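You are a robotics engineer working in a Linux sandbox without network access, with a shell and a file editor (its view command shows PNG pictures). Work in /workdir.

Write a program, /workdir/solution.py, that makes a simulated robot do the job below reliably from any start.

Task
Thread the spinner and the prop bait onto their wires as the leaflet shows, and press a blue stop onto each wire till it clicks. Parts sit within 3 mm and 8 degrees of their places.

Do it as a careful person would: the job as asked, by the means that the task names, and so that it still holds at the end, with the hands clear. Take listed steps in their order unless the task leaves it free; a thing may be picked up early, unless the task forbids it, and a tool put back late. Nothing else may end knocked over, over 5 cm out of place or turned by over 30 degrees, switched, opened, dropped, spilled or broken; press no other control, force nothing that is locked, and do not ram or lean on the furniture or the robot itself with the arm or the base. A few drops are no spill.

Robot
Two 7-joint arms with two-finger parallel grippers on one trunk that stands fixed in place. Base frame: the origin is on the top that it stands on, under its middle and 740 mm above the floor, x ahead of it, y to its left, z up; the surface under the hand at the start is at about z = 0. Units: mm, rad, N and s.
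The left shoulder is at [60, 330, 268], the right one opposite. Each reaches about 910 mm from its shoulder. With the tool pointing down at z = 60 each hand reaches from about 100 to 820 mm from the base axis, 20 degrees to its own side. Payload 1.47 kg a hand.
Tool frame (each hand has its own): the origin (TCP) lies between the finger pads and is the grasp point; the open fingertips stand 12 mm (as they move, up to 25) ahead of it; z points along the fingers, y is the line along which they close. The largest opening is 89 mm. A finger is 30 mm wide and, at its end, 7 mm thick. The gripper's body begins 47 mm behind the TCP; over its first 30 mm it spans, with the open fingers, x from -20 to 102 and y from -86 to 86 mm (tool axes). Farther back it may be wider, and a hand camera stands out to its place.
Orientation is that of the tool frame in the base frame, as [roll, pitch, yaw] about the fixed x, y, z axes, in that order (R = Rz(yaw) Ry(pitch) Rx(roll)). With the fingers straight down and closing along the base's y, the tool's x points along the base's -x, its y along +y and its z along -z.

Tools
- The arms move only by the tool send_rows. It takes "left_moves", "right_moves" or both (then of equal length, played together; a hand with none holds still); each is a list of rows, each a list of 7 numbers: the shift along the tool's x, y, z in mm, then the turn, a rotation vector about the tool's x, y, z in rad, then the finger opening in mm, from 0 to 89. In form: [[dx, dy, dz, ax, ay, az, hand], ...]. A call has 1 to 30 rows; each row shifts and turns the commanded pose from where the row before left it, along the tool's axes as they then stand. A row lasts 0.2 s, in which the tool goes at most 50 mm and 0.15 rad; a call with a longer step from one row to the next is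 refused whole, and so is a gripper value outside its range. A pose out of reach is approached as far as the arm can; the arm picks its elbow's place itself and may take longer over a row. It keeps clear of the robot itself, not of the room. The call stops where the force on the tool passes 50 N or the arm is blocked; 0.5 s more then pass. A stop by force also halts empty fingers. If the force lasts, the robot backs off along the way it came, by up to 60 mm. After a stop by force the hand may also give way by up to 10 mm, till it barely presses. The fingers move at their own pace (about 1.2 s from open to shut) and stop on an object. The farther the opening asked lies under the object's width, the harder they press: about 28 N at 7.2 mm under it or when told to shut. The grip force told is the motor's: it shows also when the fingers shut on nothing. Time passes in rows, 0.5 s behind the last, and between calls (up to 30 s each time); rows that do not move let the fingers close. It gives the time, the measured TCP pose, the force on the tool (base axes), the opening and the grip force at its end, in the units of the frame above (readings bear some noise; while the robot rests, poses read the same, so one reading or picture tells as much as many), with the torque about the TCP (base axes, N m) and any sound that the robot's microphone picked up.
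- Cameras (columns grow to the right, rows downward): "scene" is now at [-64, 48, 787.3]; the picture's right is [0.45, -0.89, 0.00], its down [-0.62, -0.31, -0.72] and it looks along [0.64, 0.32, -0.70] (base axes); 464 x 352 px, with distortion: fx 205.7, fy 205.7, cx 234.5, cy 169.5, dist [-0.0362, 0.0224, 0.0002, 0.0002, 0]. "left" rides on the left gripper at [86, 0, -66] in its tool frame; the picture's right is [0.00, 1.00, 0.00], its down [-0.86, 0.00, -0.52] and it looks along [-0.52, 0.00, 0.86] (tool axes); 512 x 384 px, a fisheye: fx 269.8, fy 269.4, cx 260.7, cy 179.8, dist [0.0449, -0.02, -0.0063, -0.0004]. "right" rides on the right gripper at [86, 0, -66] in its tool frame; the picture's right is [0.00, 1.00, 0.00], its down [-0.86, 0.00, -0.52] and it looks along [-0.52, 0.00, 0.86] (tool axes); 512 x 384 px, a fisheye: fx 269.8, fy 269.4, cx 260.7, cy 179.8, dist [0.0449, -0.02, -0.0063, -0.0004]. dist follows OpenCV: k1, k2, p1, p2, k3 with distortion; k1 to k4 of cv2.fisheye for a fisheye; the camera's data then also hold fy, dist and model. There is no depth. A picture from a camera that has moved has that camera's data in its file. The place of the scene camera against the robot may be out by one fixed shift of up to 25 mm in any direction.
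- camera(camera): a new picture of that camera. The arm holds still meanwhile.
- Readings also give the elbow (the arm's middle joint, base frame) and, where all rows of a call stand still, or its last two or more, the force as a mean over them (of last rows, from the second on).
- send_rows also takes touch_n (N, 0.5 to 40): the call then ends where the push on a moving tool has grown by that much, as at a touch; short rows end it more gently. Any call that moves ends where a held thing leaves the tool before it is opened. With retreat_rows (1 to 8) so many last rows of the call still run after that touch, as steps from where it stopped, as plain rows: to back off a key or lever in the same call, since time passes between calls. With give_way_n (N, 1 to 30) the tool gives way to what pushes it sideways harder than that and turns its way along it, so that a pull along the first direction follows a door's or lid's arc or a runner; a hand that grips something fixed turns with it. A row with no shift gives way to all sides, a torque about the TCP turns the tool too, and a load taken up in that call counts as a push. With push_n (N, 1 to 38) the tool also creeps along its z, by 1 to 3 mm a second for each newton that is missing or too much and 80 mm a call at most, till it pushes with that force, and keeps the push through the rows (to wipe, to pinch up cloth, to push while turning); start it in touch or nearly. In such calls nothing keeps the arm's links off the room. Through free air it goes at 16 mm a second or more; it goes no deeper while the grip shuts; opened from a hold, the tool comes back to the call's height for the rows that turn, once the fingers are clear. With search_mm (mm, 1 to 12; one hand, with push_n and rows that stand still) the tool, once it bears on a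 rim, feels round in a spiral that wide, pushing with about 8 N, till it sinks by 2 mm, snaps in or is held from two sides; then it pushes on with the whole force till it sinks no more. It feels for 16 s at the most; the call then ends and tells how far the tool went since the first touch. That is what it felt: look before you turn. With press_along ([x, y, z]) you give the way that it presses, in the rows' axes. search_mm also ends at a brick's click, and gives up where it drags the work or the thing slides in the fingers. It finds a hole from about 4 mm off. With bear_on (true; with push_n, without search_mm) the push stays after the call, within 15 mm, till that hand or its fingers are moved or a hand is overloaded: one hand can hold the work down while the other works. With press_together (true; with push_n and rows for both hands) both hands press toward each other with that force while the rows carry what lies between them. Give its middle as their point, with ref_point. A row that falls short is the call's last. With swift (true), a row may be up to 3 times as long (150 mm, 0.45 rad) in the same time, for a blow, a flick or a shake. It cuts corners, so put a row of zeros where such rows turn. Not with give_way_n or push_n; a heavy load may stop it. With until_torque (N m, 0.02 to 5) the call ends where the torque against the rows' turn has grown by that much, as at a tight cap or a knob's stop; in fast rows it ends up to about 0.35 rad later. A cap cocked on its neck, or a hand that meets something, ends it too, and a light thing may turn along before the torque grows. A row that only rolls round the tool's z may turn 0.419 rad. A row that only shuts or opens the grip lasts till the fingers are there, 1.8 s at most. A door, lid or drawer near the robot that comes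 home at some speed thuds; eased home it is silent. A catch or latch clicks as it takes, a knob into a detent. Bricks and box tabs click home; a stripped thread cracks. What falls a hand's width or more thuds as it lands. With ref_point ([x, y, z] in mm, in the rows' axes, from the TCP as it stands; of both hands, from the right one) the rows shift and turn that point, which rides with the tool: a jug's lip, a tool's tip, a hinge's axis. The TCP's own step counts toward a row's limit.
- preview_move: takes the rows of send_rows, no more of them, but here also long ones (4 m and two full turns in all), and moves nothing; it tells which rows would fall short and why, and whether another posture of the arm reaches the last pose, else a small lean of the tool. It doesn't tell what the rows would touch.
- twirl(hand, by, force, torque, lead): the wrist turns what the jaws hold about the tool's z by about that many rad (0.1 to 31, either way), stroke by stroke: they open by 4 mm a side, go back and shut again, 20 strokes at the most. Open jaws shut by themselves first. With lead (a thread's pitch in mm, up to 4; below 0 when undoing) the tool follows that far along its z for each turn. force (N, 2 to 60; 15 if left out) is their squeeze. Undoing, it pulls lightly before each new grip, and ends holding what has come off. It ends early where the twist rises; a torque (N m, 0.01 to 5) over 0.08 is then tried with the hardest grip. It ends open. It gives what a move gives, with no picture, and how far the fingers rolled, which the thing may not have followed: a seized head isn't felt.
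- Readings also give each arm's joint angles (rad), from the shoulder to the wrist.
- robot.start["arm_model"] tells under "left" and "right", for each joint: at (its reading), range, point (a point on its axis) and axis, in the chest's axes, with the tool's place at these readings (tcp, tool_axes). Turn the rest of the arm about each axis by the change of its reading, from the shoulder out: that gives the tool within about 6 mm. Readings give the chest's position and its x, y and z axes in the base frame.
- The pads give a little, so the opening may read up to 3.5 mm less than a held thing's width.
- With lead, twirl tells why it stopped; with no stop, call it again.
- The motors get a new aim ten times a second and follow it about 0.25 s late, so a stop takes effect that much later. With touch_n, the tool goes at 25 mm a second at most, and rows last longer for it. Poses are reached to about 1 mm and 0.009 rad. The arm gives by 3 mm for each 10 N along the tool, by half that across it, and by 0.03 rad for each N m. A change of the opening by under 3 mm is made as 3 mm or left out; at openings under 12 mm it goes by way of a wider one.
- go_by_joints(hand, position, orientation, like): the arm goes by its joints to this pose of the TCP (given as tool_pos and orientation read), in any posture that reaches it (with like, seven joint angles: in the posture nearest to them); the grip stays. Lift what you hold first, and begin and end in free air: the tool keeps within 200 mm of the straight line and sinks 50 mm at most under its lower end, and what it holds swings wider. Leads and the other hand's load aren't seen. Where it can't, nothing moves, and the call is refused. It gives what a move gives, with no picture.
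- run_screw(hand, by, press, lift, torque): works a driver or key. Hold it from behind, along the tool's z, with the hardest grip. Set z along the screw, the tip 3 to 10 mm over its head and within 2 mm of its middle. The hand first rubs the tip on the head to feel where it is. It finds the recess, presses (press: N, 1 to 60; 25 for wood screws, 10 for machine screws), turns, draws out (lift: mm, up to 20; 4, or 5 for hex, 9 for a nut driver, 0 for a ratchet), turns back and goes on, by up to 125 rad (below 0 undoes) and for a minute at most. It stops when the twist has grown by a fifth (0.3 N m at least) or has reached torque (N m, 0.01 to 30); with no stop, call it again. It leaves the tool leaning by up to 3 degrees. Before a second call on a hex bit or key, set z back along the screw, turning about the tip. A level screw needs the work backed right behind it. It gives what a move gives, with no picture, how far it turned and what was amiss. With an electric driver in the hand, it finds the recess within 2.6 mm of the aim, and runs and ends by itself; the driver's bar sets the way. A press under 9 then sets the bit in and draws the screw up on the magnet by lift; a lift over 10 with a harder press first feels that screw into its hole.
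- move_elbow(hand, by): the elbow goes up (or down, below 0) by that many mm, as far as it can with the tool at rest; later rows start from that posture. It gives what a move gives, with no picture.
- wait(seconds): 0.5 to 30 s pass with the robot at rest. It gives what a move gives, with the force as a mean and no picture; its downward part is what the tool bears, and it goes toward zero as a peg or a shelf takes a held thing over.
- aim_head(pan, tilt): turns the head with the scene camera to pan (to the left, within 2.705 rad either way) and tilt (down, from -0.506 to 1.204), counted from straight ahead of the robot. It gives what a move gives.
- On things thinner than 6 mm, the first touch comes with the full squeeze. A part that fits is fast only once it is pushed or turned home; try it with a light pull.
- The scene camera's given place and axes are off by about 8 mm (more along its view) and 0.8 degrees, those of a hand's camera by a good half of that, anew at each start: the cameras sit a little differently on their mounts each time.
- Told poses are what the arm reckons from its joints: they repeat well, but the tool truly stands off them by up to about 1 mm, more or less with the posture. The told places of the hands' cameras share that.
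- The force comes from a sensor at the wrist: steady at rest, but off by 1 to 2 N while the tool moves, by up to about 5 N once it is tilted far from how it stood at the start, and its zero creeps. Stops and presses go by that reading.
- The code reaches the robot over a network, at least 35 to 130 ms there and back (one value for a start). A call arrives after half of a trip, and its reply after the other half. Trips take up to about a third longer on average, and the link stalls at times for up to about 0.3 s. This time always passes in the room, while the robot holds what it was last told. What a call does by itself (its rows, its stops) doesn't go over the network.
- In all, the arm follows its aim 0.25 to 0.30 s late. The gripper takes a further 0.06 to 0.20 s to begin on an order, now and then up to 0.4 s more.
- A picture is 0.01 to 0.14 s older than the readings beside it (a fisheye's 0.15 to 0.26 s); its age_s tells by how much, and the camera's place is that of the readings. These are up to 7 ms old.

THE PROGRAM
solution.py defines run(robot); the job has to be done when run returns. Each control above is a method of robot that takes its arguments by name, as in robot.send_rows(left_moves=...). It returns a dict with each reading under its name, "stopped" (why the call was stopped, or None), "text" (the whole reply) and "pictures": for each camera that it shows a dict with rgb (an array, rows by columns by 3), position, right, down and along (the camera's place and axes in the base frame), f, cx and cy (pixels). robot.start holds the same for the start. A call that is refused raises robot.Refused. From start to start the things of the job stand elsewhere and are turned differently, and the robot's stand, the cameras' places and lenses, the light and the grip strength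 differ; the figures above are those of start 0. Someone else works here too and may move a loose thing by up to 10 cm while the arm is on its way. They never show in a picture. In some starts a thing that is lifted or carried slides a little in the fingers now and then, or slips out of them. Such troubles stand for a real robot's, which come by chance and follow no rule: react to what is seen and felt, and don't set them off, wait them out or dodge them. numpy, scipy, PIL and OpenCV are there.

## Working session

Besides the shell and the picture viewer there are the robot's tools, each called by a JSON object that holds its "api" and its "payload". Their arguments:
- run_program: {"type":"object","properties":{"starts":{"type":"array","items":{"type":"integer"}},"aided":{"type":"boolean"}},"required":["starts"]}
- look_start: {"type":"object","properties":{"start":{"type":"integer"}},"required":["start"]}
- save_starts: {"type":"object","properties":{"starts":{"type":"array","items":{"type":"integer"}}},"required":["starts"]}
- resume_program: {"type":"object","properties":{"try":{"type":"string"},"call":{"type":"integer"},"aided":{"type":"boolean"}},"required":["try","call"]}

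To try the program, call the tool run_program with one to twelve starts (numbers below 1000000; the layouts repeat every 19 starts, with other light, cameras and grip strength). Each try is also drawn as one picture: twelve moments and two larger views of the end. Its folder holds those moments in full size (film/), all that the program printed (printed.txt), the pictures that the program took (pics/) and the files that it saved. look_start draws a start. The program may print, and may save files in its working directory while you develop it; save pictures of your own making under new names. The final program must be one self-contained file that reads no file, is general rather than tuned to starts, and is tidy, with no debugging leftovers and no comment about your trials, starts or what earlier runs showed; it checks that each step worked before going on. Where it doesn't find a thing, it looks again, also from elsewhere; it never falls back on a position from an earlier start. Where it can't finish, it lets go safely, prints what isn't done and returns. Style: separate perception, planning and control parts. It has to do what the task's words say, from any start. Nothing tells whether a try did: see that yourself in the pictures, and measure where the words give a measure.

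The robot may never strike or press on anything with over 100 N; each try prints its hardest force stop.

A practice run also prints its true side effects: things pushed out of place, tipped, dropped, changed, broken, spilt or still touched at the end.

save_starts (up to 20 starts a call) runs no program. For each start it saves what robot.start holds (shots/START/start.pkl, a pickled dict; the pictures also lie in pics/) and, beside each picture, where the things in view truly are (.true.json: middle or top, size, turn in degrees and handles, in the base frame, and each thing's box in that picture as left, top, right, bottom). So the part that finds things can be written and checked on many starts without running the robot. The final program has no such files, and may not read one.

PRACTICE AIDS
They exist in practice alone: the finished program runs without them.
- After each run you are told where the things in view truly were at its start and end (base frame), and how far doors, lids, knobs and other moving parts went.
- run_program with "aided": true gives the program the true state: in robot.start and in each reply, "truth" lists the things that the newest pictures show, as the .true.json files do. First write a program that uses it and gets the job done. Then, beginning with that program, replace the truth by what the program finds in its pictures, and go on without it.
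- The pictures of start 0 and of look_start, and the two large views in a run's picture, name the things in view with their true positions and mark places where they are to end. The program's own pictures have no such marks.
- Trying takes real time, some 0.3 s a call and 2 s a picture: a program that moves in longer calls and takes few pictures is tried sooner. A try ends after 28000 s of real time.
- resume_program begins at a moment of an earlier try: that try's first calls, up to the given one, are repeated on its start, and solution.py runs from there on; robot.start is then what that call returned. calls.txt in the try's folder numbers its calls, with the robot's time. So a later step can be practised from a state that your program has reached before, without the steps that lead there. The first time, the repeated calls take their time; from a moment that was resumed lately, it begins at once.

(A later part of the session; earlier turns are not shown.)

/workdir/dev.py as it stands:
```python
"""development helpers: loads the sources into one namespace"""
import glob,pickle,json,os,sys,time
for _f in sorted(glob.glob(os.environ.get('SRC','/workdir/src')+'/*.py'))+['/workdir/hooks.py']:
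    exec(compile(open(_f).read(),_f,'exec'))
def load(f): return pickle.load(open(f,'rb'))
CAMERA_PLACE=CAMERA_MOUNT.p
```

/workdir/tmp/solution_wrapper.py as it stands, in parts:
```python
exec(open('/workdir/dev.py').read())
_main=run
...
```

{"api": "run_program", "payload": {"starts": [200,201,202,203,204,205,206,207,208,209,210,211], "aided": true}}

```text
start 200: the program ran to its end; ended at 1132 s after 765 calls; force stops 0; side effects: none; picture: runs/055_start200/film.png
truly, at the start (base frame, mm): wire holder middle [632.0, 328.0, 88.0], turned -133.0 degrees; lure skirt middle [805.0, 376.0, 21.0], turned -56.0 degrees; bullet weight middle [521.0, 414.0, 14.0], turned -116.0 degrees; red bead middle [426.0, 437.0, 7.0], turned 173.0 degrees; spinner blade middle [672.0, 555.0, 18.0], turned -45.0 degrees; white bead middle [538.0, 358.0, 7.0], turned -121.0 degrees; lure propeller middle [419.0, 219.0, 26.0], turned -133.0 degrees; white bead middle [492.0, 487.0, 7.0], turned -152.0 degrees; striped lure body middle [600.0, 187.0, 24.0], turned 26.0 degrees; red bead middle [465.0, 388.0, 7.0], turned 157.0 degrees; lure head middle [564.0, 452.0, 13.0], turned -131.0 degrees; lure propeller middle [465.0, 175.0, 26.0], turned -133.0 degrees; wire stop middle [610.0, 493.0, 7.0], turned 11.0 degrees; wire stop middle [447.0, 328.0, 7.0], turned 166.0 degrees; blue t-shirt middle [241.0, 24.0, 30.0], its own corners (two of the hem, then the upper outer ends) [[345.0, 79.0, 3.0], [204.0, 67.0, 2.0], [205.0, 47.0, 14.0], [321.0, -2.0, 1.0]], the middle of its top edge [176.0, -1.0, 5.0], 19% lying open; lure parts board middle [443.0, 196.0, 14.0], turned -133.0 degrees
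truly, at the end (base frame, mm): wire holder middle [632.0, 328.0, 88.0], turned -133.0 degrees; lure skirt middle [666.0, 365.0, 61.0], turned -53.0 degrees; bullet weight middle [666.0, 365.0, 95.0], turned -143.0 degrees; red bead middle [666.0, 365.0, 116.0], turned 150.0 degrees; spinner blade middle [657.0, 355.0, 120.0], turned -133.0 degrees; white bead middle [598.0, 291.0, 59.0], turned -146.0 degrees; lure propeller middle [597.0, 291.0, 159.0], turned -133.0 degrees; white bead middle [666.0, 365.0, 144.0], turned -153.0 degrees; striped lure body middle [598.0, 291.0, 90.0], turned 14.0 degrees; red bead middle [598.0, 292.0, 121.0], turned 148.0 degrees; lure head middle [598.0, 292.0, 140.0], turned -134.0 degrees; lure propeller middle [598.0, 291.0, 46.0], turned -133.0 degrees; wire stop middle [666.0, 365.0, 162.0], turned 13.0 degrees; wire stop middle [598.0, 291.0, 176.0], turned 168.0 degrees; leaflet middle [777.0, 163.0, 133.0], turned -135.0 degrees; lure parts board middle [443.0, 196.0, 14.0], turned -133.0 degrees
Both lures are threaded, and both stops clicked.

start 201: the program ran to its end; ended at 1080 s after 685 calls; force stops 0; side effects: none; picture: runs/055_start201/film.png
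truly, at the start (base frame, mm): wire holder middle [569.0, 331.0, 88.0], turned 122.0 degrees; lure skirt middle [547.0, 525.0, 21.0], turned 112.0 degrees; bullet weight middle [695.0, 437.0, 26.0], turned -31.0 degrees; red bead middle [589.0, 443.0, 7.0], turned -161.0 degrees; spinner blade middle [670.0, 517.0, 18.0], turned -14.0 degrees; white bead middle [568.0, 150.0, 7.0], turned -31.0 degrees; lure propeller middle [399.0, 287.0, 26.0], turned -131.0 degrees; white bead middle [408.0, 453.0, 7.0], turned -89.0 degrees; striped lure body middle [622.0, 195.0, 24.0], turned 98.0 degrees; red bead middle [845.0, 405.0, 7.0], turned 84.0 degrees; lure head middle [480.0, 445.0, 13.0], turned -64.0 degrees; lure propeller middle [447.0, 246.0, 26.0], turned -131.0 degrees; wire stop middle [582.0, 614.0, 7.0], turned -117.0 degrees; wire stop middle [432.0, 125.0, 7.0], turned 62.0 degrees; blue t-shirt middle [241.0, 24.0, 30.0], its own corners (two of the hem, then the upper outer ends) [[345.0, 79.0, 3.0], [204.0, 67.0, 2.0], [205.0, 47.0, 14.0], [321.0, -2.0, 1.0]], the middle of its top edge [176.0, -1.0, 5.0], 19% lying open; lure parts board middle [424.0, 265.0, 14.0], turned -131.0 degrees
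truly, at the end (base frame, mm): wire holder middle [569.0, 331.0, 88.0], turned 122.0 degrees; lure skirt middle [596.0, 288.0, 61.0], turned 112.0 degrees; bullet weight middle [595.0, 289.0, 95.0], turned -41.0 degrees; red bead middle [596.0, 288.0, 116.0], turned -153.0 degrees; spinner blade middle [588.0, 299.0, 120.0], turned 122.0 degrees; white bead middle [596.0, 288.0, 144.0], turned -31.0 degrees; lure propeller middle [543.0, 373.0, 159.0], turned 122.0 degrees; white bead middle [543.0, 373.0, 59.0], turned -78.0 degrees; striped lure body middle [543.0, 373.0, 90.0], turned 117.0 degrees; red bead middle [544.0, 374.0, 121.0], turned 115.0 degrees; lure head middle [544.0, 373.0, 140.0], turned -59.0 degrees; lure propeller middle [543.0, 373.0, 46.0], turned 121.0 degrees; wire stop middle [596.0, 288.0, 162.0], turned -149.0 degrees; wire stop middle [543.0, 373.0, 176.0], turned 94.0 degrees; lure parts board middle [424.0, 265.0, 14.0], turned -131.0 degrees; lure parts board middle [707.0, 507.0, 21.0], turned -132.0 degrees
Both lures are threaded, and both stops clicked.

start 202: the program ran to its end; ended at 1285 s after 825 calls; force stops 0; side effects: none; picture: runs/055_start202/film.png
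truly, at the start (base frame, mm): wire holder middle [619.0, 322.0, 88.0], turned -135.0 degrees; lure skirt middle [559.0, 503.0, 21.0], turned 50.0 degrees; bullet weight middle [759.0, 583.0, 14.0], turned -58.0 degrees; red bead middle [528.0, 428.0, 7.0], turned 173.0 degrees; spinner blade middle [547.0, 354.0, 6.0], turned 54.0 degrees; white bead middle [395.0, 169.0, 19.0], turned -61.0 degrees; lure propeller middle [395.0, 272.0, 26.0], turned -146.0 degrees; white bead middle [867.0, 425.0, 7.0], turned 25.0 degrees; striped lure body middle [340.0, 319.0, 36.0], turned 59.0 degrees; red bead middle [494.0, 543.0, 7.0], turned -154.0 degrees; lure head middle [640.0, 217.0, 13.0], turned 175.0 degrees; lure propeller middle [429.0, 220.0, 26.0], turned -146.0 degrees; wire stop middle [751.0, 383.0, 19.0], turned -174.0 degrees; wire stop middle [327.0, 220.0, 6.0], turned -178.0 degrees; blue t-shirt middle [241.0, 24.0, 30.0], its own corners (two of the hem, then the upper outer ends) [[345.0, 79.0, 3.0], [204.0, 67.0, 2.0], [205.0, 47.0, 14.0], [321.0, -2.0, 1.0]], the middle of its top edge [176.0, -1.0, 5.0], 19% lying open; lure parts board middle [413.0, 245.0, 14.0], turned -146.0 degrees
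truly, at the end (base frame, mm): wire holder middle [619.0, 322.0, 88.0], turned -135.0 degrees; lure skirt middle [654.0, 357.0, 61.0], turned 64.0 degrees; bullet weight middle [654.0, 357.0, 95.0], turned -85.0 degrees; red bead middle [583.0, 286.0, 121.0], turned -170.0 degrees; spinner blade middle [645.0, 348.0, 121.0], turned -135.0 degrees; white bead middle [583.0, 287.0, 59.0], turned -79.0 degrees; lure propeller middle [583.0, 287.0, 159.0], turned -135.0 degrees; white bead middle [654.0, 357.0, 144.0], turned 74.0 degrees; striped lure body middle [584.0, 287.0, 90.0], turned 82.0 degrees; red bead middle [654.0, 357.0, 116.0], turned -145.0 degrees; lure head middle [583.0, 287.0, 140.0], turned -134.0 degrees; lure propeller middle [584.0, 286.0, 46.0], turned -135.0 degrees; wire stop middle [654.0, 357.0, 162.0], turned -174.0 degrees; wire stop middle [583.0, 286.0, 176.0], turned -85.0 degrees; leaflet middle [777.0, 163.0, 133.0], turned -135.0 degrees; lure parts board middle [413.0, 245.0, 14.0], turned -146.0 degrees
Both lures are threaded, and both stops clicked.

start 203: the program ran to its end; ended at 983 s after 657 calls; force stops 0; side effects: none; picture: runs/055_start203/film.png
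truly, at the start (base frame, mm): wire holder middle [618.0, 332.0, 88.0], turned -146.0 degrees; lure skirt middle [585.0, 483.0, 21.0], turned -93.0 degrees; bullet weight middle [629.0, 614.0, 14.0], turned 135.0 degrees; red bead middle [515.0, 72.0, 7.0], turned 33.0 degrees; spinner blade middle [530.0, 529.0, 6.0], turned 85.0 degrees; white bead middle [501.0, 361.0, 7.0], turned 47.0 degrees; lure propeller middle [390.0, 254.0, 26.0], turned -125.0 degrees; white bead middle [671.0, 232.0, 7.0], turned 66.0 degrees; striped lure body middle [369.0, 337.0, 36.0], turned 54.0 degrees; red bead middle [438.0, 408.0, 7.0], turned 64.0 degrees; lure head middle [837.0, 415.0, 13.0], turned 47.0 degrees; lure propeller middle [441.0, 219.0, 26.0], turned -125.0 degrees; wire stop middle [537.0, 373.0, 7.0], turned 155.0 degrees; wire stop middle [413.0, 308.0, 19.0], turned 169.0 degrees; blue t-shirt middle [241.0, 24.0, 30.0], its own corners (two of the hem, then the upper outer ends) [[345.0, 79.0, 3.0], [204.0, 67.0, 2.0], [205.0, 47.0, 14.0], [321.0, -2.0, 1.0]], the middle of its top edge [176.0, -1.0, 5.0], 19% lying open; lure parts board middle [417.0, 236.0, 14.0], turned -125.0 degrees
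truly, at the end (base frame, mm): wire holder middle [618.0, 332.0, 88.0], turned -146.0 degrees; lure skirt middle [660.0, 360.0, 61.0], turned -96.0 degrees; bullet weight middle [659.0, 360.0, 95.0], turned 136.0 degrees; red bead middle [660.0, 360.0, 116.0], turned 36.0 degrees; spinner blade middle [649.0, 352.0, 121.0], turned -145.0 degrees; white bead middle [577.0, 304.0, 59.0], turned 19.0 degrees; lure propeller middle [577.0, 303.0, 159.0], turned -145.0 degrees; white bead middle [660.0, 360.0, 144.0], turned 43.0 degrees; striped lure body middle [577.0, 303.0, 90.0], turned 43.0 degrees; red bead middle [577.0, 304.0, 121.0], turned 69.0 degrees; lure head middle [577.0, 303.0, 140.0], turned 36.0 degrees; lure propeller middle [577.0, 303.0, 46.0], turned -143.0 degrees; wire stop middle [660.0, 360.0, 162.0], turned 157.0 degrees; wire stop middle [577.0, 303.0, 176.0], turned 159.0 degrees; leaflet middle [777.0, 163.0, 133.0], turned -135.0 degrees; lure parts board middle [417.0, 236.0, 14.0], turned -125.0 degrees
Both lures are threaded, and both stops clicked.

start 204: the program ran to its end; ended at 935 s after 615 calls; force stops 0; side effects: none; picture: runs/055_start204/film.png
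truly, at the start (base frame, mm): wire holder middle [627.0, 330.0, 88.0], turned -126.0 degrees; lure skirt middle [553.0, 494.0, 21.0], turned -139.0 degrees; bullet weight middle [658.0, 544.0, 26.0], turned -75.0 degrees; red bead middle [598.0, 482.0, 7.0], turned -124.0 degrees; spinner blade middle [558.0, 402.0, 6.0], turned -72.0 degrees; white bead middle [450.0, 48.0, 7.0], turned 30.0 degrees; lure propeller middle [415.0, 234.0, 26.0], turned -141.0 degrees; white bead middle [631.0, 208.0, 7.0], turned -38.0 degrees; striped lure body middle [308.0, 303.0, 24.0], turned 141.0 degrees; red bead middle [492.0, 297.0, 7.0], turned 129.0 degrees; lure head middle [798.0, 371.0, 13.0], turned 33.0 degrees; lure propeller middle [455.0, 185.0, 26.0], turned -141.0 degrees; wire stop middle [767.0, 501.0, 19.0], turned -114.0 degrees; wire stop middle [498.0, 371.0, 7.0], turned 53.0 degrees; blue t-shirt middle [241.0, 24.0, 30.0], its own corners (two of the hem, then the upper outer ends) [[345.0, 79.0, 3.0], [204.0, 67.0, 2.0], [205.0, 47.0, 14.0], [321.0, -2.0, 1.0]], the middle of its top edge [176.0, -1.0, 5.0], 19% lying open; lure parts board middle [436.0, 208.0, 14.0], turned -141.0 degrees
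truly, at the end (base frame, mm): wire holder middle [627.0, 330.0, 88.0], turned -126.0 degrees; lure skirt middle [657.0, 370.0, 61.0], turned -176.0 degrees; bullet weight middle [657.0, 369.0, 95.0], turned -100.0 degrees; red bead middle [657.0, 370.0, 116.0], turned -123.0 degrees; spinner blade middle [649.0, 358.0, 121.0], turned -123.0 degrees; white bead middle [598.0, 290.0, 59.0], turned 79.0 degrees; lure propeller middle [597.0, 289.0, 159.0], turned -126.0 degrees; white bead middle [657.0, 370.0, 144.0], turned -32.0 degrees; striped lure body middle [597.0, 290.0, 90.0], turned 138.0 degrees; red bead middle [598.0, 289.0, 121.0], turned 140.0 degrees; lure head middle [598.0, 289.0, 140.0], turned 52.0 degrees; lure propeller middle [597.0, 289.0, 46.0], turned -126.0 degrees; wire stop middle [598.0, 289.0, 176.0], turned -119.0 degrees; wire stop middle [657.0, 370.0, 162.0], turned 61.0 degrees; leaflet middle [777.0, 164.0, 133.0], turned -135.0 degrees; lure parts board middle [436.0, 208.0, 14.0], turned -141.0 degrees
Both lures are threaded, and both stops clicked.

start 205: the program ran to its end; ended at 951 s after 644 calls; force stops 0; side effects: none; picture: runs/055_start205/film.png
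truly, at the start (base frame, mm): wire holder middle [641.0, 393.0, 88.0], turned 135.0 degrees; lure skirt middle [833.0, 400.0, 21.0], turned -67.0 degrees; bullet weight middle [547.0, 394.0, 14.0], turned -106.0 degrees; red bead middle [395.0, 147.0, 7.0], turned 102.0 degrees; spinner blade middle [521.0, 539.0, 6.0], turned 78.0 degrees; white bead middle [564.0, 356.0, 7.0], turned -99.0 degrees; lure propeller middle [443.0, 250.0, 26.0], turned -140.0 degrees; white bead middle [661.0, 283.0, 7.0], turned 11.0 degrees; striped lure body middle [537.0, 225.0, 36.0], turned -42.0 degrees; red bead middle [827.0, 555.0, 7.0], turned 97.0 degrees; lure head middle [867.0, 448.0, 13.0], turned -71.0 degrees; lure propeller middle [484.0, 202.0, 26.0], turned -140.0 degrees; wire stop middle [511.0, 336.0, 7.0], turned -153.0 degrees; wire stop middle [456.0, 397.0, 7.0], turned -22.0 degrees; blue t-shirt middle [241.0, 24.0, 30.0], its own corners (two of the hem, then the upper outer ends) [[345.0, 79.0, 3.0], [204.0, 67.0, 2.0], [205.0, 47.0, 14.0], [321.0, -2.0, 1.0]], the middle of its top edge [176.0, -1.0, 5.0], 19% lying open; lure parts board middle [464.0, 225.0, 14.0], turned -140.0 degrees
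truly, at the end (base frame, mm): wire holder middle [641.0, 393.0, 88.0], turned 135.0 degrees; lure skirt middle [677.0, 358.0, 61.0], turned -103.0 degrees; bullet weight middle [676.0, 358.0, 95.0], turned -86.0 degrees; red bead middle [676.0, 358.0, 116.0], turned 61.0 degrees; spinner blade middle [667.0, 367.0, 121.0], turned 136.0 degrees; white bead middle [676.0, 358.0, 144.0], turned -130.0 degrees; lure propeller middle [606.0, 428.0, 159.0], turned 136.0 degrees; white bead middle [605.0, 428.0, 59.0], turned -33.0 degrees; striped lure body middle [605.0, 428.0, 90.0], turned -37.0 degrees; red bead middle [605.0, 428.0, 121.0], turned 67.0 degrees; lure head middle [605.0, 428.0, 140.0], turned -47.0 degrees; lure propeller middle [605.0, 428.0, 46.0], turned 136.0 degrees; wire stop middle [676.0, 358.0, 162.0], turned -165.0 degrees; wire stop middle [605.0, 428.0, 176.0], turned 8.0 degrees; lure parts board middle [714.0, 502.0, 21.0], turned -135.0 degrees; lure parts board middle [464.0, 225.0, 14.0], turned -140.0 degrees
Both lures are threaded, and both stops clicked.

start 206: the program ran to its end; ended at 961 s after 615 calls; force stops 0; side effects: none; picture: runs/055_start206/film.png
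truly, at the start (base frame, mm): wire holder middle [602.0, 399.0, 88.0], turned 125.0 degrees; lure skirt middle [750.0, 648.0, 21.0], turned 109.0 degrees; bullet weight middle [707.0, 619.0, 14.0], turned 135.0 degrees; red bead middle [469.0, 486.0, 7.0], turned -36.0 degrees; spinner blade middle [588.0, 615.0, 6.0], turned 33.0 degrees; white bead middle [313.0, 201.0, 7.0], turned -125.0 degrees; lure propeller middle [406.0, 270.0, 26.0], turned -144.0 degrees; white bead middle [803.0, 389.0, 7.0], turned 18.0 degrees; striped lure body middle [618.0, 192.0, 24.0], turned -158.0 degrees; red bead middle [496.0, 469.0, 7.0], turned 110.0 degrees; lure head middle [760.0, 582.0, 13.0], turned -62.0 degrees; lure propeller middle [443.0, 219.0, 26.0], turned -144.0 degrees; wire stop middle [740.0, 311.0, 7.0], turned -162.0 degrees; wire stop middle [346.0, 392.0, 7.0], turned -45.0 degrees; leaflet middle [777.0, 163.0, 133.0], turned -135.0 degrees; blue t-shirt middle [241.0, 24.0, 30.0], its own corners (two of the hem, then the upper outer ends) [[345.0, 79.0, 3.0], [204.0, 67.0, 2.0], [205.0, 47.0, 14.0], [321.0, -2.0, 1.0]], the middle of its top edge [176.0, -1.0, 5.0], 19% lying open
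truly, at the end (base frame, mm): wire holder middle [602.0, 399.0, 88.0], turned 125.0 degrees; lure skirt middle [630.0, 358.0, 61.0], turned 90.0 degrees; bullet weight middle [631.0, 358.0, 95.0], turned 143.0 degrees; red bead middle [573.0, 440.0, 121.0], turned -63.0 degrees; spinner blade middle [623.0, 369.0, 121.0], turned 125.0 degrees; white bead middle [630.0, 358.0, 144.0], turned -98.0 degrees; lure propeller middle [573.0, 439.0, 159.0], turned 125.0 degrees; white bead middle [574.0, 440.0, 59.0], turned 39.0 degrees; striped lure body middle [574.0, 440.0, 90.0], turned -168.0 degrees; red bead middle [630.0, 358.0, 116.0], turned 109.0 degrees; lure head middle [574.0, 440.0, 140.0], turned -57.0 degrees; lure propeller middle [573.0, 439.0, 46.0], turned 122.0 degrees; wire stop middle [631.0, 358.0, 162.0], turned -160.0 degrees; wire stop middle [573.0, 440.0, 176.0], turned -40.0 degrees; lure parts board middle [714.0, 502.0, 21.0], turned -135.0 degrees; lure parts board middle [426.0, 243.0, 14.0], turned -144.0 degrees
Both lures are threaded, and both stops clicked.

start 207: the program ran to its end; ended at 1040 s after 680 calls; force stops 0; side effects: none; picture: runs/055_start207/film.png
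truly, at the start (base frame, mm): wire holder middle [612.0, 357.0, 88.0], turned 44.0 degrees; lure skirt middle [819.0, 549.0, 21.0], turned 35.0 degrees; bullet weight middle [633.0, 562.0, 26.0], turned 174.0 degrees; red bead middle [431.0, 362.0, 7.0], turned 87.0 degrees; spinner blade middle [552.0, 475.0, 6.0], turned 101.0 degrees; white bead middle [500.0, 514.0, 7.0], turned -180.0 degrees; lure propeller middle [414.0, 235.0, 26.0], turned -141.0 degrees; white bead middle [638.0, 239.0, 7.0], turned 83.0 degrees; striped lure body middle [378.0, 386.0, 24.0], turned 94.0 degrees; red bead middle [736.0, 346.0, 7.0], turned 36.0 degrees; lure head middle [470.0, 462.0, 13.0], turned -38.0 degrees; lure propeller middle [454.0, 186.0, 26.0], turned -141.0 degrees; wire stop middle [493.0, 46.0, 7.0], turned -75.0 degrees; blue t-shirt middle [241.0, 24.0, 30.0], its own corners (two of the hem, then the upper outer ends) [[345.0, 79.0, 3.0], [204.0, 67.0, 2.0], [205.0, 47.0, 14.0], [321.0, -2.0, 1.0]], the middle of its top edge [176.0, -1.0, 5.0], 19% lying open; lure parts board middle [435.0, 209.0, 14.0], turned -141.0 degrees
truly, at the end (base frame, mm): wire holder middle [612.0, 357.0, 88.0], turned 44.0 degrees; lure skirt middle [576.0, 322.0, 61.0], turned 47.0 degrees; bullet weight middle [576.0, 323.0, 95.0], turned 157.0 degrees; red bead middle [649.0, 391.0, 121.0], turned 99.0 degrees; spinner blade middle [586.0, 331.0, 120.0], turned 44.0 degrees; white bead middle [576.0, 322.0, 144.0], turned 178.0 degrees; lure propeller middle [649.0, 391.0, 159.0], turned -136.0 degrees; white bead middle [648.0, 391.0, 59.0], turned 83.0 degrees; striped lure body middle [649.0, 391.0, 90.0], turned 92.0 degrees; red bead middle [576.0, 322.0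, 116.0], turned 28.0 degrees; lure head middle [648.0, 391.0, 140.0], turned -135.0 degrees; lure propeller middle [648.0, 391.0, 46.0], turned -139.0 degrees; wire stop middle [576.0, 323.0, 161.0], turned -178.0 degrees; wire stop middle [493.0, 46.0, 7.0], turned -75.0 degrees; leaflet middle [764.0, 172.0, 133.0], turned -135.0 degrees; lure parts board middle [435.0, 209.0, 14.0], turned -141.0 degrees
Stopped because the stop did not click.
Not done: the stop on the spinner, the stop on the prop bait.

start 208: the program ran to its end; ended at 1325 s after 851 calls; force stops 0; side effects: none; picture: runs/055_start208/film.png
truly, at the start (base frame, mm): wire holder middle [642.0, 316.0, 88.0], turned -135.0 degrees; lure skirt middle [888.0, 501.0, 21.0], turned -23.0 degrees; bullet weight middle [410.0, 467.0, 14.0], turned 125.0 degrees; red bead middle [426.0, 106.0, 7.0], turned -67.0 degrees; spinner blade middle [638.0, 505.0, 11.0], turned 79.0 degrees; white bead middle [480.0, 247.0, 19.0], turned 14.0 degrees; lure propeller middle [434.0, 247.0, 26.0], turned -130.0 degrees; white bead middle [654.0, 669.0, 7.0], turned 114.0 degrees; striped lure body middle [595.0, 414.0, 24.0], turned -63.0 degrees; red bead middle [763.0, 503.0, 19.0], turned 163.0 degrees; lure head middle [524.0, 404.0, 13.0], turned -106.0 degrees; lure propeller middle [482.0, 206.0, 26.0], turned -130.0 degrees; wire stop middle [550.0, 530.0, 7.0], turned -143.0 degrees; wire stop middle [357.0, 266.0, 19.0], turned -6.0 degrees; lure parts board middle [459.0, 225.0, 14.0], turned -130.0 degrees; blue t-shirt middle [241.0, 24.0, 30.0], its own corners (two of the hem, then the upper outer ends) [[345.0, 79.0, 3.0], [204.0, 67.0, 2.0], [205.0, 47.0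, 14.0], [321.0, -2.0, 1.0]], the middle of its top edge [176.0, -1.0, 5.0], 19% lying open
truly, at the end (base frame, mm): wire holder middle [642.0, 316.0, 88.0], turned -135.0 degrees; lure skirt middle [678.0, 351.0, 61.0], turned -84.0 degrees; bullet weight middle [678.0, 351.0, 95.0], turned 112.0 degrees; red bead middle [678.0, 351.0, 116.0], turned -32.0 degrees; spinner blade middle [668.0, 341.0, 120.0], turned -135.0 degrees; white bead middle [678.0, 351.0, 144.0], turned -2.0 degrees; lure propeller middle [606.0, 281.0, 159.0], turned -135.0 degrees; white bead middle [606.0, 281.0, 59.0], turned 163.0 degrees; striped lure body middle [606.0, 281.0, 90.0], turned -61.0 degrees; red bead middle [606.0, 280.0, 121.0], turned 163.0 degrees; lure head middle [606.0, 281.0, 140.0], turned -134.0 degrees; lure propeller middle [607.0, 281.0, 46.0], turned -136.0 degrees; wire stop middle [678.0, 351.0, 162.0], turned -129.0 degrees; wire stop middle [606.0, 281.0, 176.0], turned -1.0 degrees; leaflet middle [753.0, 158.0, 133.0], turned -134.0 degrees; lure parts board middle [459.0, 225.0, 14.0], turned -130.0 degrees
The spinner blade slipped out of the fingers as it was carried.
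Both lures are threaded, and both stops clicked.

start 209: the program ran to its end; ended at 964 s after 630 calls; force stops 0; side effects: none; picture: runs/055_start209/film.png
truly, at the start (base frame, mm): wire holder middle [643.0, 297.0, 88.0], turned -134.0 degrees; lure skirt middle [578.0, 341.0, 21.0], turned -118.0 degrees; bullet weight middle [759.0, 444.0, 26.0], turned -159.0 degrees; red bead middle [488.0, 302.0, 7.0], turned -147.0 degrees; spinner blade middle [731.0, 573.0, 11.0], turned -137.0 degrees; white bead middle [484.0, 129.0, 19.0], turned -80.0 degrees; lure propeller middle [456.0, 230.0, 26.0], turned -137.0 degrees; white bead middle [570.0, 539.0, 7.0], turned -122.0 degrees; striped lure body middle [467.0, 356.0, 24.0], turned -154.0 degrees; red bead middle [499.0, 500.0, 7.0], turned 39.0 degrees; lure head middle [841.0, 439.0, 13.0], turned 175.0 degrees; lure propeller middle [499.0, 184.0, 26.0], turned -137.0 degrees; wire stop middle [578.0, 404.0, 7.0], turned -1.0 degrees; wire stop middle [313.0, 327.0, 7.0], turned 168.0 degrees; blue t-shirt middle [241.0, 24.0, 30.0], its own corners (two of the hem, then the upper outer ends) [[345.0, 79.0, 3.0], [204.0, 67.0, 2.0], [205.0, 47.0, 14.0], [321.0, -2.0, 1.0]], the middle of its top edge [176.0, -1.0, 5.0], 19% lying open; lure parts board middle [478.0, 206.0, 14.0], turned -137.0 degrees
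truly, at the end (base frame, mm): wire holder middle [643.0, 297.0, 88.0], turned -134.0 degrees; lure skirt middle [677.0, 333.0, 61.0], turned -148.0 degrees; bullet weight middle [678.0, 333.0, 95.0], turned -172.0 degrees; red bead middle [609.0, 261.0, 121.0], turned -150.0 degrees; spinner blade middle [668.0, 323.0, 121.0], turned -134.0 degrees; white bead middle [677.0, 333.0, 144.0], turned -81.0 degrees; lure propeller middle [608.0, 261.0, 159.0], turned -133.0 degrees; white bead middle [609.0, 260.0, 59.0], turned -84.0 degrees; striped lure body middle [609.0, 260.0, 90.0], turned -138.0 degrees; red bead middle [677.0, 333.0, 116.0], turned 10.0 degrees; lure head middle [609.0, 261.0, 140.0], turned -134.0 degrees; lure propeller middle [608.0, 261.0, 46.0], turned -134.0 degrees; wire stop middle [678.0, 333.0, 162.0], turned 14.0 degrees; wire stop middle [609.0, 260.0, 176.0], turned 154.0 degrees; leaflet middle [777.0, 163.0, 133.0], turned -135.0 degrees; lure parts board middle [478.0, 206.0, 14.0], turned -137.0 degrees
Both lures are threaded, and both stops clicked.

start 210: the program ran to its end; ended at 872 s after 550 calls; force stops 0; side effects: none; picture: runs/055_start210/film.png
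truly, at the start (base frame, mm): wire holder middle [610.0, 348.0, 88.0], turned 36.0 degrees; lure skirt middle [557.0, 478.0, 21.0], turned 67.0 degrees; bullet weight middle [750.0, 330.0, 14.0], turned 76.0 degrees; red bead middle [510.0, 450.0, 7.0], turned 108.0 degrees; spinner blade middle [710.0, 681.0, 6.0], turned 43.0 degrees; white bead middle [598.0, 183.0, 7.0], turned 42.0 degrees; lure propeller middle [409.0, 206.0, 26.0], turned -139.0 degrees; white bead middle [712.0, 516.0, 19.0], turned 35.0 degrees; striped lure body middle [562.0, 421.0, 24.0], turned -44.0 degrees; red bead middle [540.0, 394.0, 7.0], turned 168.0 degrees; lure head middle [572.0, 621.0, 13.0], turned -140.0 degrees; lure propeller middle [450.0, 159.0, 26.0], turned -139.0 degrees; wire stop middle [510.0, 275.0, 7.0], turned 36.0 degrees; wire stop middle [629.0, 229.0, 7.0], turned 74.0 degrees; blue t-shirt middle [241.0, 24.0, 30.0], its own corners (two of the hem, then the upper outer ends) [[345.0, 79.0, 3.0], [204.0, 67.0, 2.0], [205.0, 47.0, 14.0], [321.0, -2.0, 1.0]], the middle of its top edge [176.0, -1.0, 5.0], 19% lying open; lure parts board middle [431.0, 181.0, 14.0], turned -139.0 degrees
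truly, at the end (base frame, mm): wire holder middle [610.0, 348.0, 88.0], turned 36.0 degrees; lure skirt middle [569.0, 318.0, 61.0], turned 81.0 degrees; bullet weight middle [570.0, 318.0, 95.0], turned 96.0 degrees; red bead middle [650.0, 378.0, 121.0], turned 98.0 degrees; spinner blade middle [580.0, 326.0, 121.0], turned 36.0 degrees; white bead middle [650.0, 378.0, 59.0], turned 26.0 degrees; lure propeller middle [650.0, 378.0, 159.0], turned -144.0 degrees; white bead middle [570.0, 318.0, 144.0], turned 12.0 degrees; striped lure body middle [650.0, 378.0, 90.0], turned -39.0 degrees; red bead middle [570.0, 319.0, 116.0], turned 175.0 degrees; lure head middle [650.0, 378.0, 140.0], turned -146.0 degrees; lure propeller middle [650.0, 378.0, 46.0], turned -143.0 degrees; wire stop middle [650.0, 378.0, 176.0], turned 30.0 degrees; wire stop middle [570.0, 319.0, 162.0], turned 79.0 degrees; lure parts board middle [706.0, 517.0, 21.0], turned -132.0 degrees; leaflet middle [777.0, 163.0, 133.0], turned -135.0 degrees
Both lures are threaded, and both stops clicked.

start 211: the program ran to its end; ended at 1438 s after 941 calls; force stops 0; side effects: none; picture: runs/055_start211/film.png
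truly, at the start (base frame, mm): wire holder middle [611.0, 316.0, 88.0], turned -109.0 degrees; lure skirt middle [741.0, 652.0, 21.0], turned 29.0 degrees; bullet weight middle [426.0, 367.0, 14.0], turned 96.0 degrees; red bead middle [422.0, 141.0, 19.0], turned 120.0 degrees; spinner blade middle [850.0, 518.0, 6.0], turned -54.0 degrees; white bead middle [470.0, 223.0, 19.0], turned 30.0 degrees; lure propeller middle [381.0, 252.0, 26.0], turned -142.0 degrees; white bead middle [521.0, 417.0, 7.0], turned -89.0 degrees; striped lure body middle [325.0, 293.0, 36.0], turned -105.0 degrees; red bead middle [704.0, 617.0, 19.0], turned 32.0 degrees; lure head middle [439.0, 474.0, 13.0], turned 61.0 degrees; lure propeller middle [419.0, 202.0, 26.0], turned -142.0 degrees; wire stop middle [348.0, 334.0, 19.0], turned -21.0 degrees; blue t-shirt middle [241.0, 24.0, 30.0], its own corners (two of the hem, then the upper outer ends) [[345.0, 79.0, 3.0], [204.0, 67.0, 2.0], [205.0, 47.0, 14.0], [321.0, -2.0, 1.0]], the middle of its top edge [176.0, -1.0, 5.0], 19% lying open; lure parts board middle [401.0, 226.0, 14.0], turned -142.0 degrees
truly, at the end (base frame, mm): wire holder middle [611.0, 316.0, 88.0], turned -109.0 degrees; lure skirt middle [627.0, 364.0, 61.0], turned 23.0 degrees; bullet weight middle [628.0, 363.0, 95.0], turned 91.0 degrees; red bead middle [595.0, 269.0, 121.0], turned 150.0 degrees; spinner blade middle [623.0, 351.0, 121.0], turned -109.0 degrees; white bead middle [628.0, 363.0, 144.0], turned 40.0 degrees; lure propeller middle [594.0, 269.0, 159.0], turned -109.0 degrees; white bead middle [594.0, 269.0, 59.0], turned -102.0 degrees; striped lure body middle [594.0, 269.0, 90.0], turned -135.0 degrees; red bead middle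 [628.0, 363.0, 116.0], turned 31.0 degrees; lure head middle [595.0, 269.0, 140.0], turned 70.0 degrees; lure propeller middle [595.0, 269.0, 46.0], turned -111.0 degrees; wire stop middle [627.0, 363.0, 162.0], turned 142.0 degrees; wire stop middle [595.0, 269.0, 176.0], turned -20.0 degrees; leaflet middle [777.0, 163.0, 133.0], turned -135.0 degrees; lure parts board middle [401.0, 226.0, 14.0], turned -142.0 degrees
The striped body slipped out of the fingers as it was carried.
Both lures are threaded, and both stops clicked.
```

```bash
cd /workdir; awk '/===== stop spinner/{p=1} p' runs/055_start207/dbg.txt | grep -v "view\|support\|short" | cut -c1-150 | head -75; grep -n "heard" runs/055_start207/dbg.txt
```

```text
[552] ===== stop spinner 872.9
[552] grasp [645.3 297.8   7. ] az 72 lean 46 Lt 46 pad [-11.9   0.   21.8] z 7  op 26.1 [ 0.5  0.4 -0.   1.6 -0.8  1.4  2. ]
[559] posture drift [0.01, 0.0, -0.01, -0.0, 0.01, -0.0, 0.0] [40.]
[559] again stop [645.8 295.6   7.6] [-0. -0.  1.] 1.07 2
[559] bore 1.77
[559] settled stop above 0.6
[563] closed 12.0 [0.2 0.  0.2]
[564] load [-0.3 -0.1 -0.2]
[565] load [-0.3  0.  -0.2]
[566] in hand 0.4 score 86 next 47
[566] thread plan 40 -75 155.0 [ 0.4 -0.5 -0.1  2.6 -1.   0.9  1.7]
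[566] low way [array([643.7, 288.5,  66.9]), array([643.7, 288.5,  66.9]), array([609.2, 250.6,  66.9]), array([609.2, 250.6, 222.9])]
[570] in hand -0.2 score 164 next 99
[570] holder [1.8 1.  0. ] -0.5
[576]   stopped at 159.7 [ 0.   0.  -0.6]
[577]   stopped at 159.7 [-1.  -0.2 -0.2]
[578]   wriggled to 158.0 [-0.9 -0.1 -0.5]
[579] enter True [-0.2  0.1 -6.8] [-1.8  0.   2. ]
[583]   feel 2.9
[583] pushed 0.4
[583] seated 0.2 [-2.5 -0.4  0.8]
[589] holder [-2.6 -1.9  0. ] 0.2
[589] on wire stop 43
[589] shows 140 0.83 0.53
[598] holder [2.3 3.6 0. ] 0.2
[601] press touch [-0.2  0.2  1.1] [-0.4 -0.2  1.1]
[602] press [-0.1  0.2  1. ] [-1.8  0.   4. ]
[603] press [0.  0.3 1. ] [-2.6  0.   5.7]
[604] press [0.  0.3 0.9] [-3.6 -0.2  7.4]
[605] press [0.3 0.4 0.8] [-5.1  0.2 10.3]
[606] press [0.6 0.6 0.7] [-5.7 -0.1 12. ]
[607] press [0.8 0.3 0.3] [-6.   0.5 14.4]
[608] press [1.1 0.1 0.2] [-5.6  0.  15.4]
[609] press [ 1.4  0.3 -0.7] [-5.5  0.  15.8]
[610] press [ 1.5  0.3 -0.7] [-7.9  0.1 19.2]
[611] press [ 1.6  0.3 -0.7] [-8.8  0.  21. ]
[612] press [ 1.7  0.3 -0.7] [-10.8   0.   24.3]
[613] press [ 1.8  0.2 -0.7] [-11.6   0.   25.9]
[619] holder [-0.5  0.2  0. ] -0.0
[622] press touch [ 0.3 -0.4 -0.4] [-0.4  0.1  0.8]
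[623] press [ 0.2 -0.5 -0.5] [-0.3 -0.1  2.5]
[624] press [ 0.4 -0.5 -0.5] [-2.   0.   5.8]
[625] press [ 0.4 -0.4 -0.5] [-1.7 -0.8  6.9]
[626] press [ 0.5 -0.3 -0.5] [-3.4 -0.9 10.1]
[627] press [ 0.8 -0.3 -0.6] [-4.  -0.8 11.6]
[628] press [ 1.1 -0.2 -0.8] [-5.4 -0.9 14.9]
[629] press [ 1.2 -0.3 -0.8] [-5.3  0.  16.1]
[630] press [ 1.4 -0.3 -0.8] [-7.3  0.2 19.4]
[631] press [ 1.4 -0.3 -0.8] [-8.4  0.1 21.2]
[632] press [ 1.5 -0.4 -0.8] [-10.1   0.   24.4]
[633] press [ 1.6 -0.4 -0.9] [-11.    0.   26.1]
[634] press [ 1.5 -0.4 -0.9] [-11.6  -0.6  28.7]
[640] holder [ 0.3 -0.4  0. ] -0.0
[644] press touch [ 0.3 -0.7 -0.3] [-0.3 -0.2  0.9]
[645] press [ 0.2 -0.5 -0.4] [-0.5 -0.9  3.7]
[646] press [ 0.2 -0.4 -0.4] [-0.5 -1.5  5. ]
[647] press [ 0.3 -0.4 -0.5] [-1.3 -1.5  6.7]
[648] press [ 0.4 -0.4 -0.5] [-3.1 -1.4  9.8]
[649] press [ 0.5 -0.4 -0.5] [-4.  -1.4 11.7]
[650] press [ 0.5 -0.4 -0.5] [-6.1 -1.3 15. ]
[651] press [ 0.6 -0.4 -0.6] [-7.  -1.2 16.8]
[652] press [ 0.7 -0.4 -0.6] [-8.9 -1.4 19.9]
[653] press [ 0.8 -0.4 -0.6] [-9.8 -1.2 21.7]
[654] press [ 0.8 -0.2 -0.9] [-11.7  -1.2  25. ]
[655] press [ 0.9 -0.2 -1. ] [-10.9  -0.6  25.5]
[656] press [ 1.  -0.4 -1. ] [-12.5  -0.6  29.2]
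[662] holder [0.1 0.3 0. ] -0.0
[666] press touch [ 0.8  0.1 -0.3] [-0.3 -0.3  1.1]
[667] press [ 0.7  0.5 -0.4] [-0.9 -0.4  3.8]
[668] press [ 0.8  0.4 -0.4] [-1.7 -0.7  5.6]
[669] press [ 0.8 -0.  -0.6] [-1.8 -1.6  6.5]
[670] press [ 0.9 -0.  -0.7] [-3.5 -1.4  9.8]
[671] press [ 1.  -0.  -0.7] [-4.6 -1.4 11.5]
[672] press [ 1.1 -0.  -0.8] [-6.3 -1.2 14.8]
[673] press [ 1.1 -0.1 -0.8] [-5.5 -0.7 15.7]
```

```bash
cd /workdir; cat > tmp/t94.py <<'EOF'
exec(open('/workdir/dev.py').read())
import re
C=load('/workdir/runs/055_start207/calls.pkl')
for i in (607,608): print(C[i][2]['text'][:120].replace('\n',' | '), [k for k in C[i][2] if k not in C[300][2]], C[i][2].get('heard'))
print([ (i,r.get('heard')) for i,(n,k,r) in enumerate(C) if r.get('heard')])
rows=[]
for f in sorted(glob.glob('/workdir/runs/*/dbg.txt')):
    L=open(f).read().split('\n'); seq=None
    for l in L+['end']:
        m=re.match(r'\[\d+\] press( touch)? \[([^\]]*)\] \[([^\]]*)\]',l)
        if m:
            if m.group(1):
                seq=dict(run=f.split('/')[3],z=[],F=[],heard=None); rows.append(seq)
            if seq is not None: seq['z'].append(float(m.group(2).split()[2])); seq['F'].append(float(m.group(3).split()[2]))
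        elif seq is not None and 'heard' in l and seq['heard'] is None: seq['heard']=len(seq['z'])
        elif '=====' in l or 'view' in l: seq=None
print(len(rows),sum(r['heard'] is not None for r in rows))
H=[r for r in rows if r['heard'] is not None and 1<r['heard']<len(r['z'])]
drop=np.array([r['z'][r['heard']-1]-r['z'][r['heard']] for r in H]); before=np.array([max(-np.diff(r['z'][:r['heard']])) for r in H]); F=np.array([r['F'][r['heard']] for r in H]); tot=np.array([r['z'][0]-r['z'][r['heard']] for r in H])
np.set_printoptions(precision=2)
for n,x in (('drop',drop),('largest step before',before),('force',F),('total',tot),('z end',np.array([r['z'][r['heard']] for r in H])),('z touch',np.array([r['z'][0] for r in H])),('total before',np.array([r['z'][0]-r['z'][r['heard']-1] for r in H]))): print(n,np.percentile(x,[0,1,5,25,50,75,95,99,100]))
for r in rows:
    if r['heard'] is None or r['heard']<=1: print(r['run'],r['heard'],r['z'],r['F'][-1])
EOF
python tmp/t94.py | cut -c1-220; for r in runs/055_start*/dbg.txt; do echo $r $(grep heard $r | cut -d' ' -f3- | tr '\n' ';'); done
```

```text
time: 948.3 | left_tool_pos: [576.7, 322.1, 193.4] | left_orientation: [-3.14, -0.004, -0.023] | left_force: [-5.6, 0.0, 15.4] [] None
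time: 949.5 | left_tool_pos: [577.0, 322.3, 192.5] | left_orientation: [-3.14, -0.005, -0.023] | left_force: [-5.5, 0.0, 15.8] [] None
[]
172 166
drop [0.   0.13 0.5  0.8  0.8  1.   1.1  1.2  1.2 ]
largest step before [0.1  0.1  0.1  0.1  0.1  0.2  0.3  0.44 0.5 ]
force [11.8  12.45 13.02 13.8  14.5  15.4  16.48 16.71 16.9 ]
total [0.2  0.52 1.1  1.3  1.3  1.5  1.6  1.7  1.8 ]
z end [-1.6  -1.5  -1.   -0.7  -0.4  -0.2   0.28  0.5   0.8 ]
z touch [-0.4  -0.24  0.3   0.7   0.9   1.2   1.6   1.8   2.  ]
total before [0.1 0.2 0.3 0.4 0.5 0.5 0.8 0.9 1. ]
031_start28 None [1.3, 1.2, 1.1, 1.0, 0.9, 0.8, 0.5, -0.6, -0.6, -0.6, -0.6, -0.7, -0.7] 28.4
042_start36 None [1.6, 1.5, 1.5, 1.4, 1.3, 1.3, 0.9, -0.3, -0.3, -0.3, -0.4, -0.4, -0.4] 25.6
055_start207 None [1.1, 1.0, 1.0, 0.9, 0.8, 0.7, 0.3, 0.2, -0.7, -0.7, -0.7, -0.7, -0.7] 25.9
055_start207 None [-0.4, -0.5, -0.5, -0.5, -0.5, -0.6, -0.8, -0.8, -0.8, -0.8, -0.8, -0.9, -0.9] 28.7
055_start207 None [-0.3, -0.4, -0.4, -0.5, -0.5, -0.5, -0.5, -0.6, -0.6, -0.6, -0.9, -1.0, -1.0] 29.2
055_start207 None [-0.3, -0.4, -0.4, -0.6, -0.7, -0.7, -0.8, -0.8, -0.8, -0.8, -0.9, -0.9, -0.9] 27.2
runs/055_start200/dbg.txt snap;snap;
runs/055_start201/dbg.txt snap;snap;
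runs/055_start202/dbg.txt snap;snap;
runs/055_start203/dbg.txt snap;snap;
runs/055_start204/dbg.txt snap;snap;
runs/055_start205/dbg.txt snap;snap;
runs/055_start206/dbg.txt snap;snap;
runs/055_start207/dbg.txt
runs/055_start208/dbg.txt snap;snap;
runs/055_start209/dbg.txt snap;snap;
runs/055_start210/dbg.txt snap;snap;
runs/055_start211/dbg.txt thud;snap;snap;
```

```bash
cd /workdir; for r in 031_start28 042_start36; do echo "## $r"; awk '/===== stop/{p=1} p' runs/$r/dbg.txt | grep -E "=====|press|heard|enter|stopped at|wriggled|seated|on wire|holder" | cut -c1-110 | awk '/press touch/{n=0} /press \[/{n++; if(n>1&&n<6) next} {print}' | head -48; done; cat > tmp/t95.py <<'EOF'
exec(open('/workdir/dev.py').read())
for run in ('055_start207','055_start206'):
    V=load(f'/workdir/runs/{run}/views.pkl')
    for v in V[-8:]:
        print(run,v['call'],[(t['centre'],t['tilt'],{k:x for k,x in t.items() if k not in('name','centre','tilt','yaw','box','size')}) for t in v['truth'] if t['name']=='wire stop' and t['centre'][2]>100])
EOF
python tmp/t95.py | cut -c1-200
```

```text
## 031_start28
[614] ===== stop spinner 992.6
[641] holder [0.3 0.1 0. ] -0.3
[644] enter True [ 0.4 -0.3 -6.3] [-1.   0.3  2.2]
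[648] seated 0.6 [-2.1  0.   0.1]
[654] holder [-0.1  0.4  0. ] 0.0
[654] on wire stop -13
[663] holder [-0.4  0.2  0. ] 0.2
[666] press touch [ 0.1 -0.3  1.3] [-1.3 -0.1  0.7]
[667] press [ 0.1 -0.3  1.2] [-1.4 -0.1  2.4]
[672] press [ 1.1 -0.3  0.5] [-5.5 -0.6 13.9]
[673] press [ 1.3 -0.4 -0.6] [-5.7 -0.3 15.8]
[674] press [ 1.5 -0.3 -0.6] [-6.9 -0.5 17.9]
[675] press [ 1.7 -0.3 -0.6] [-9.2 -0.6 21.6]
[676] press [ 1.7 -0.3 -0.6] [-10.4  -0.6  23.6]
[677] press [ 1.8 -0.4 -0.7] [-12.4  -0.7  27.4]
[678] press [ 1.8 -0.4 -0.7] [-11.4   0.   28.4]
[684] holder [-0.1  0.2  0. ] -0.0
[687] press touch [ 0.5 -0.7 -0.4] [-1.  -0.1 -0.3]
[688] press [ 0.4 -0.3 -0.5] [-1.8 -1.   3.8]
[693] heard snap
[693] press [ 1.  -0.3 -0.6] [-5.3 -1.2 15.2]
[694] ===== stop prop bait 1104.1
[719] holder [ 0.2 -0.4  0. ] -0.3
[724] enter True [ 1.   0.  -5.5] [-0.9 -0.2  3.2]
[728] seated 1.6 [-0.2  0.1  2.5]
[734] holder [0.3 0.8 0. ] 0.3
[734] on wire stop -13
[746] holder [-0.7 -0.6  0. ] -0.1
[751] press touch [ 0.1 -0.9  1.4] [-1.5 -0.2  0.7]
[752] press [ 0.  -0.5  1.3] [-1.7 -0.4  3.2]
[757] press [ 0.4 -0.5  1. ] [-4.6 -0.4 12.2]
[758] press [ 0.6 -0.7  0.9] [-6.3  0.4 14.2]
[759] heard snap
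[759] press [ 0.7 -0.6  0.1] [-5.9 -0.3 14.6]
## 042_start36
[586] ===== stop spinner 945.0
[604] holder [ 0.2 -0.5  0. ] 0.3
[608]   stopped at 159.6 [-0.7 -0.3  0.4]
[609] enter True [-0.1 -0.2 -6.6] [-0.8 -0.2  2.2]
[613] seated 0.4 [-1.2  0.2  0.4]
[619] holder [-0.7  0.2  0. ] 0.1
[619] on wire stop 44
[628] holder [-0.2  0.6  0. ] -0.1
[633] press touch [-0.1  0.2  1.6] [-0.6 -0.4  1.1]
[634] press [-0.1  0.2  1.5] [-1.9 -0.4  3.4]
[639] press [0.7 0.1 0.9] [-6.2  0.  14. ]
[640] press [ 1.5 -0.1 -0.3] [-5.5 -0.1 14.2]
[641] press [ 1.6 -0.  -0.3] [-6.5 -0.2 15.6]
[642] press [ 1.6 -0.  -0.3] [-8.2 -0.4 18.9]
[643] press [ 1.7 -0.  -0.4] [-9.2 -0.3 20.8]
[644] press [ 1.8 -0.1 -0.4] [-11.2  -0.3  24.1]
[645] press [ 1.9 -0.1 -0.4] [-12.   -0.5  25.6]
[651] holder [-0.  -0.1  0. ] -0.1
[656] press touch [ 0.5 -0.5 -0.2] [-0.6 -0.4  1. ]
[657] press [ 0.4 -0.2 -0.2] [-0.2 -1.5  3.5]
[662] heard snap
[662] press [ 0.8 -0.6 -0.4] [-4.3 -1.7 14.9]
[663] ===== stop prop bait 1051.3
[684] holder [ 0.7 -0.2  0. ] 0.0
[689] enter True [ 0.3 -0.2 -6. ] [-1.7 -0.6  3.2]
[693] seated 1.0 [ 0.3 -0.1  2.6]
[699] holder [-0.1  0.2  0. ] -0.1
[699] on wire stop 43
[707] holder [-0.4  0.5  0. ] 0.3
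[710] press touch [ 0.2 -0.   1.6] [-0.9 -0.4  0.9]
[711] press [ 0.3 -0.   1.5] [-1.6 -0.7  3.4]
[716] press [0.7 0.2 1.1] [-6.4 -1.  13.3]
[717] heard snap
[717] press [0.6 0.3 0.5] [-4.8 -0.2 12.9]
[725] holder [ 0.1 -0.5  0. ] -0.1
[756] holder [0.9 0.1 0. ] -0.1
[771] holder [-0.4  0.1  0. ] -0.1
[771] holder None None
[794] holder [0.4 0.4 0. ] 0.1
[804] holder [-1.2  0.   0. ] 0.1
[829] holder [ 1.1 -0.3  0. ] -0.1
[839] holder [-1.2  0.4  0. ] 0.2
[868] holder [ 1.  -0.2  0. ] -0.2
055_start207 596 [([576.0, 322.0, 163.0], 0, {'foot_top_z': [156.0, 170.0]})]
055_start207 598 [([576.0, 322.0, 163.0], 0, {'foot_top_z': [156.0, 170.0]})]
055_start207 617 [([576.0, 322.0, 161.0], 7, {'foot_top_z': [153.0, 169.0]})]
055_start207 619 [([576.0, 322.0, 161.0], 7, {'foot_top_z': [153.0, 169.0]})]
055_start207 638 [([576.0, 322.0, 161.0], 9, {'foot_top_z': [153.0, 169.0]})]
055_start207 640 [([576.0, 322.0, 161.0], 9, {'foot_top_z': [153.0, 169.0]})]
055_start207 660 [([576.0, 323.0, 161.0], 9, {'foot_top_z': [153.0, 169.0]})]
055_start207 662 [([576.0, 323.0, 161.0], 9, {'foot_top_z': [153.0, 169.0]})]
055_start206 561 [([631.0, 358.0, 162.0], 0, {'foot_top_z': [155.0, 169.0]})]
055_start206 570 [([631.0, 358.0, 162.0], 0, {'foot_top_z': [155.0, 169.0]})]
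055_start206 572 [([631.0, 358.0, 162.0], 0, {'foot_top_z': [155.0, 169.0]})]
055_start206 574 [([631.0, 358.0, 162.0], 0, {'foot_top_z': [155.0, 169.0]})]
055_start206 591 [([631.0, 358.0, 162.0], 0, {'foot_top_z': [155.0, 169.0]}), ([574.0, 440.0, 177.0], 0, {'foot_top_z': [170.0, 184.0]})]
055_start206 593 [([631.0, 358.0, 162.0], 0, {'foot_top_z': [155.0, 169.0]}), ([574.0, 440.0, 177.0], 0, {'foot_top_z': [170.0, 184.0]})]
055_start206 602 [([631.0, 358.0, 162.0], 0, {'foot_top_z': [155.0, 169.0]}), ([574.0, 440.0, 177.0], 0, {'foot_top_z': [170.0, 184.0]})]
055_start206 604 [([631.0, 358.0, 162.0], 0, {'foot_top_z': [155.0, 169.0]}), ([574.0, 440.0, 177.0], 0, {'foot_top_z': [170.0, 184.0]})]
```

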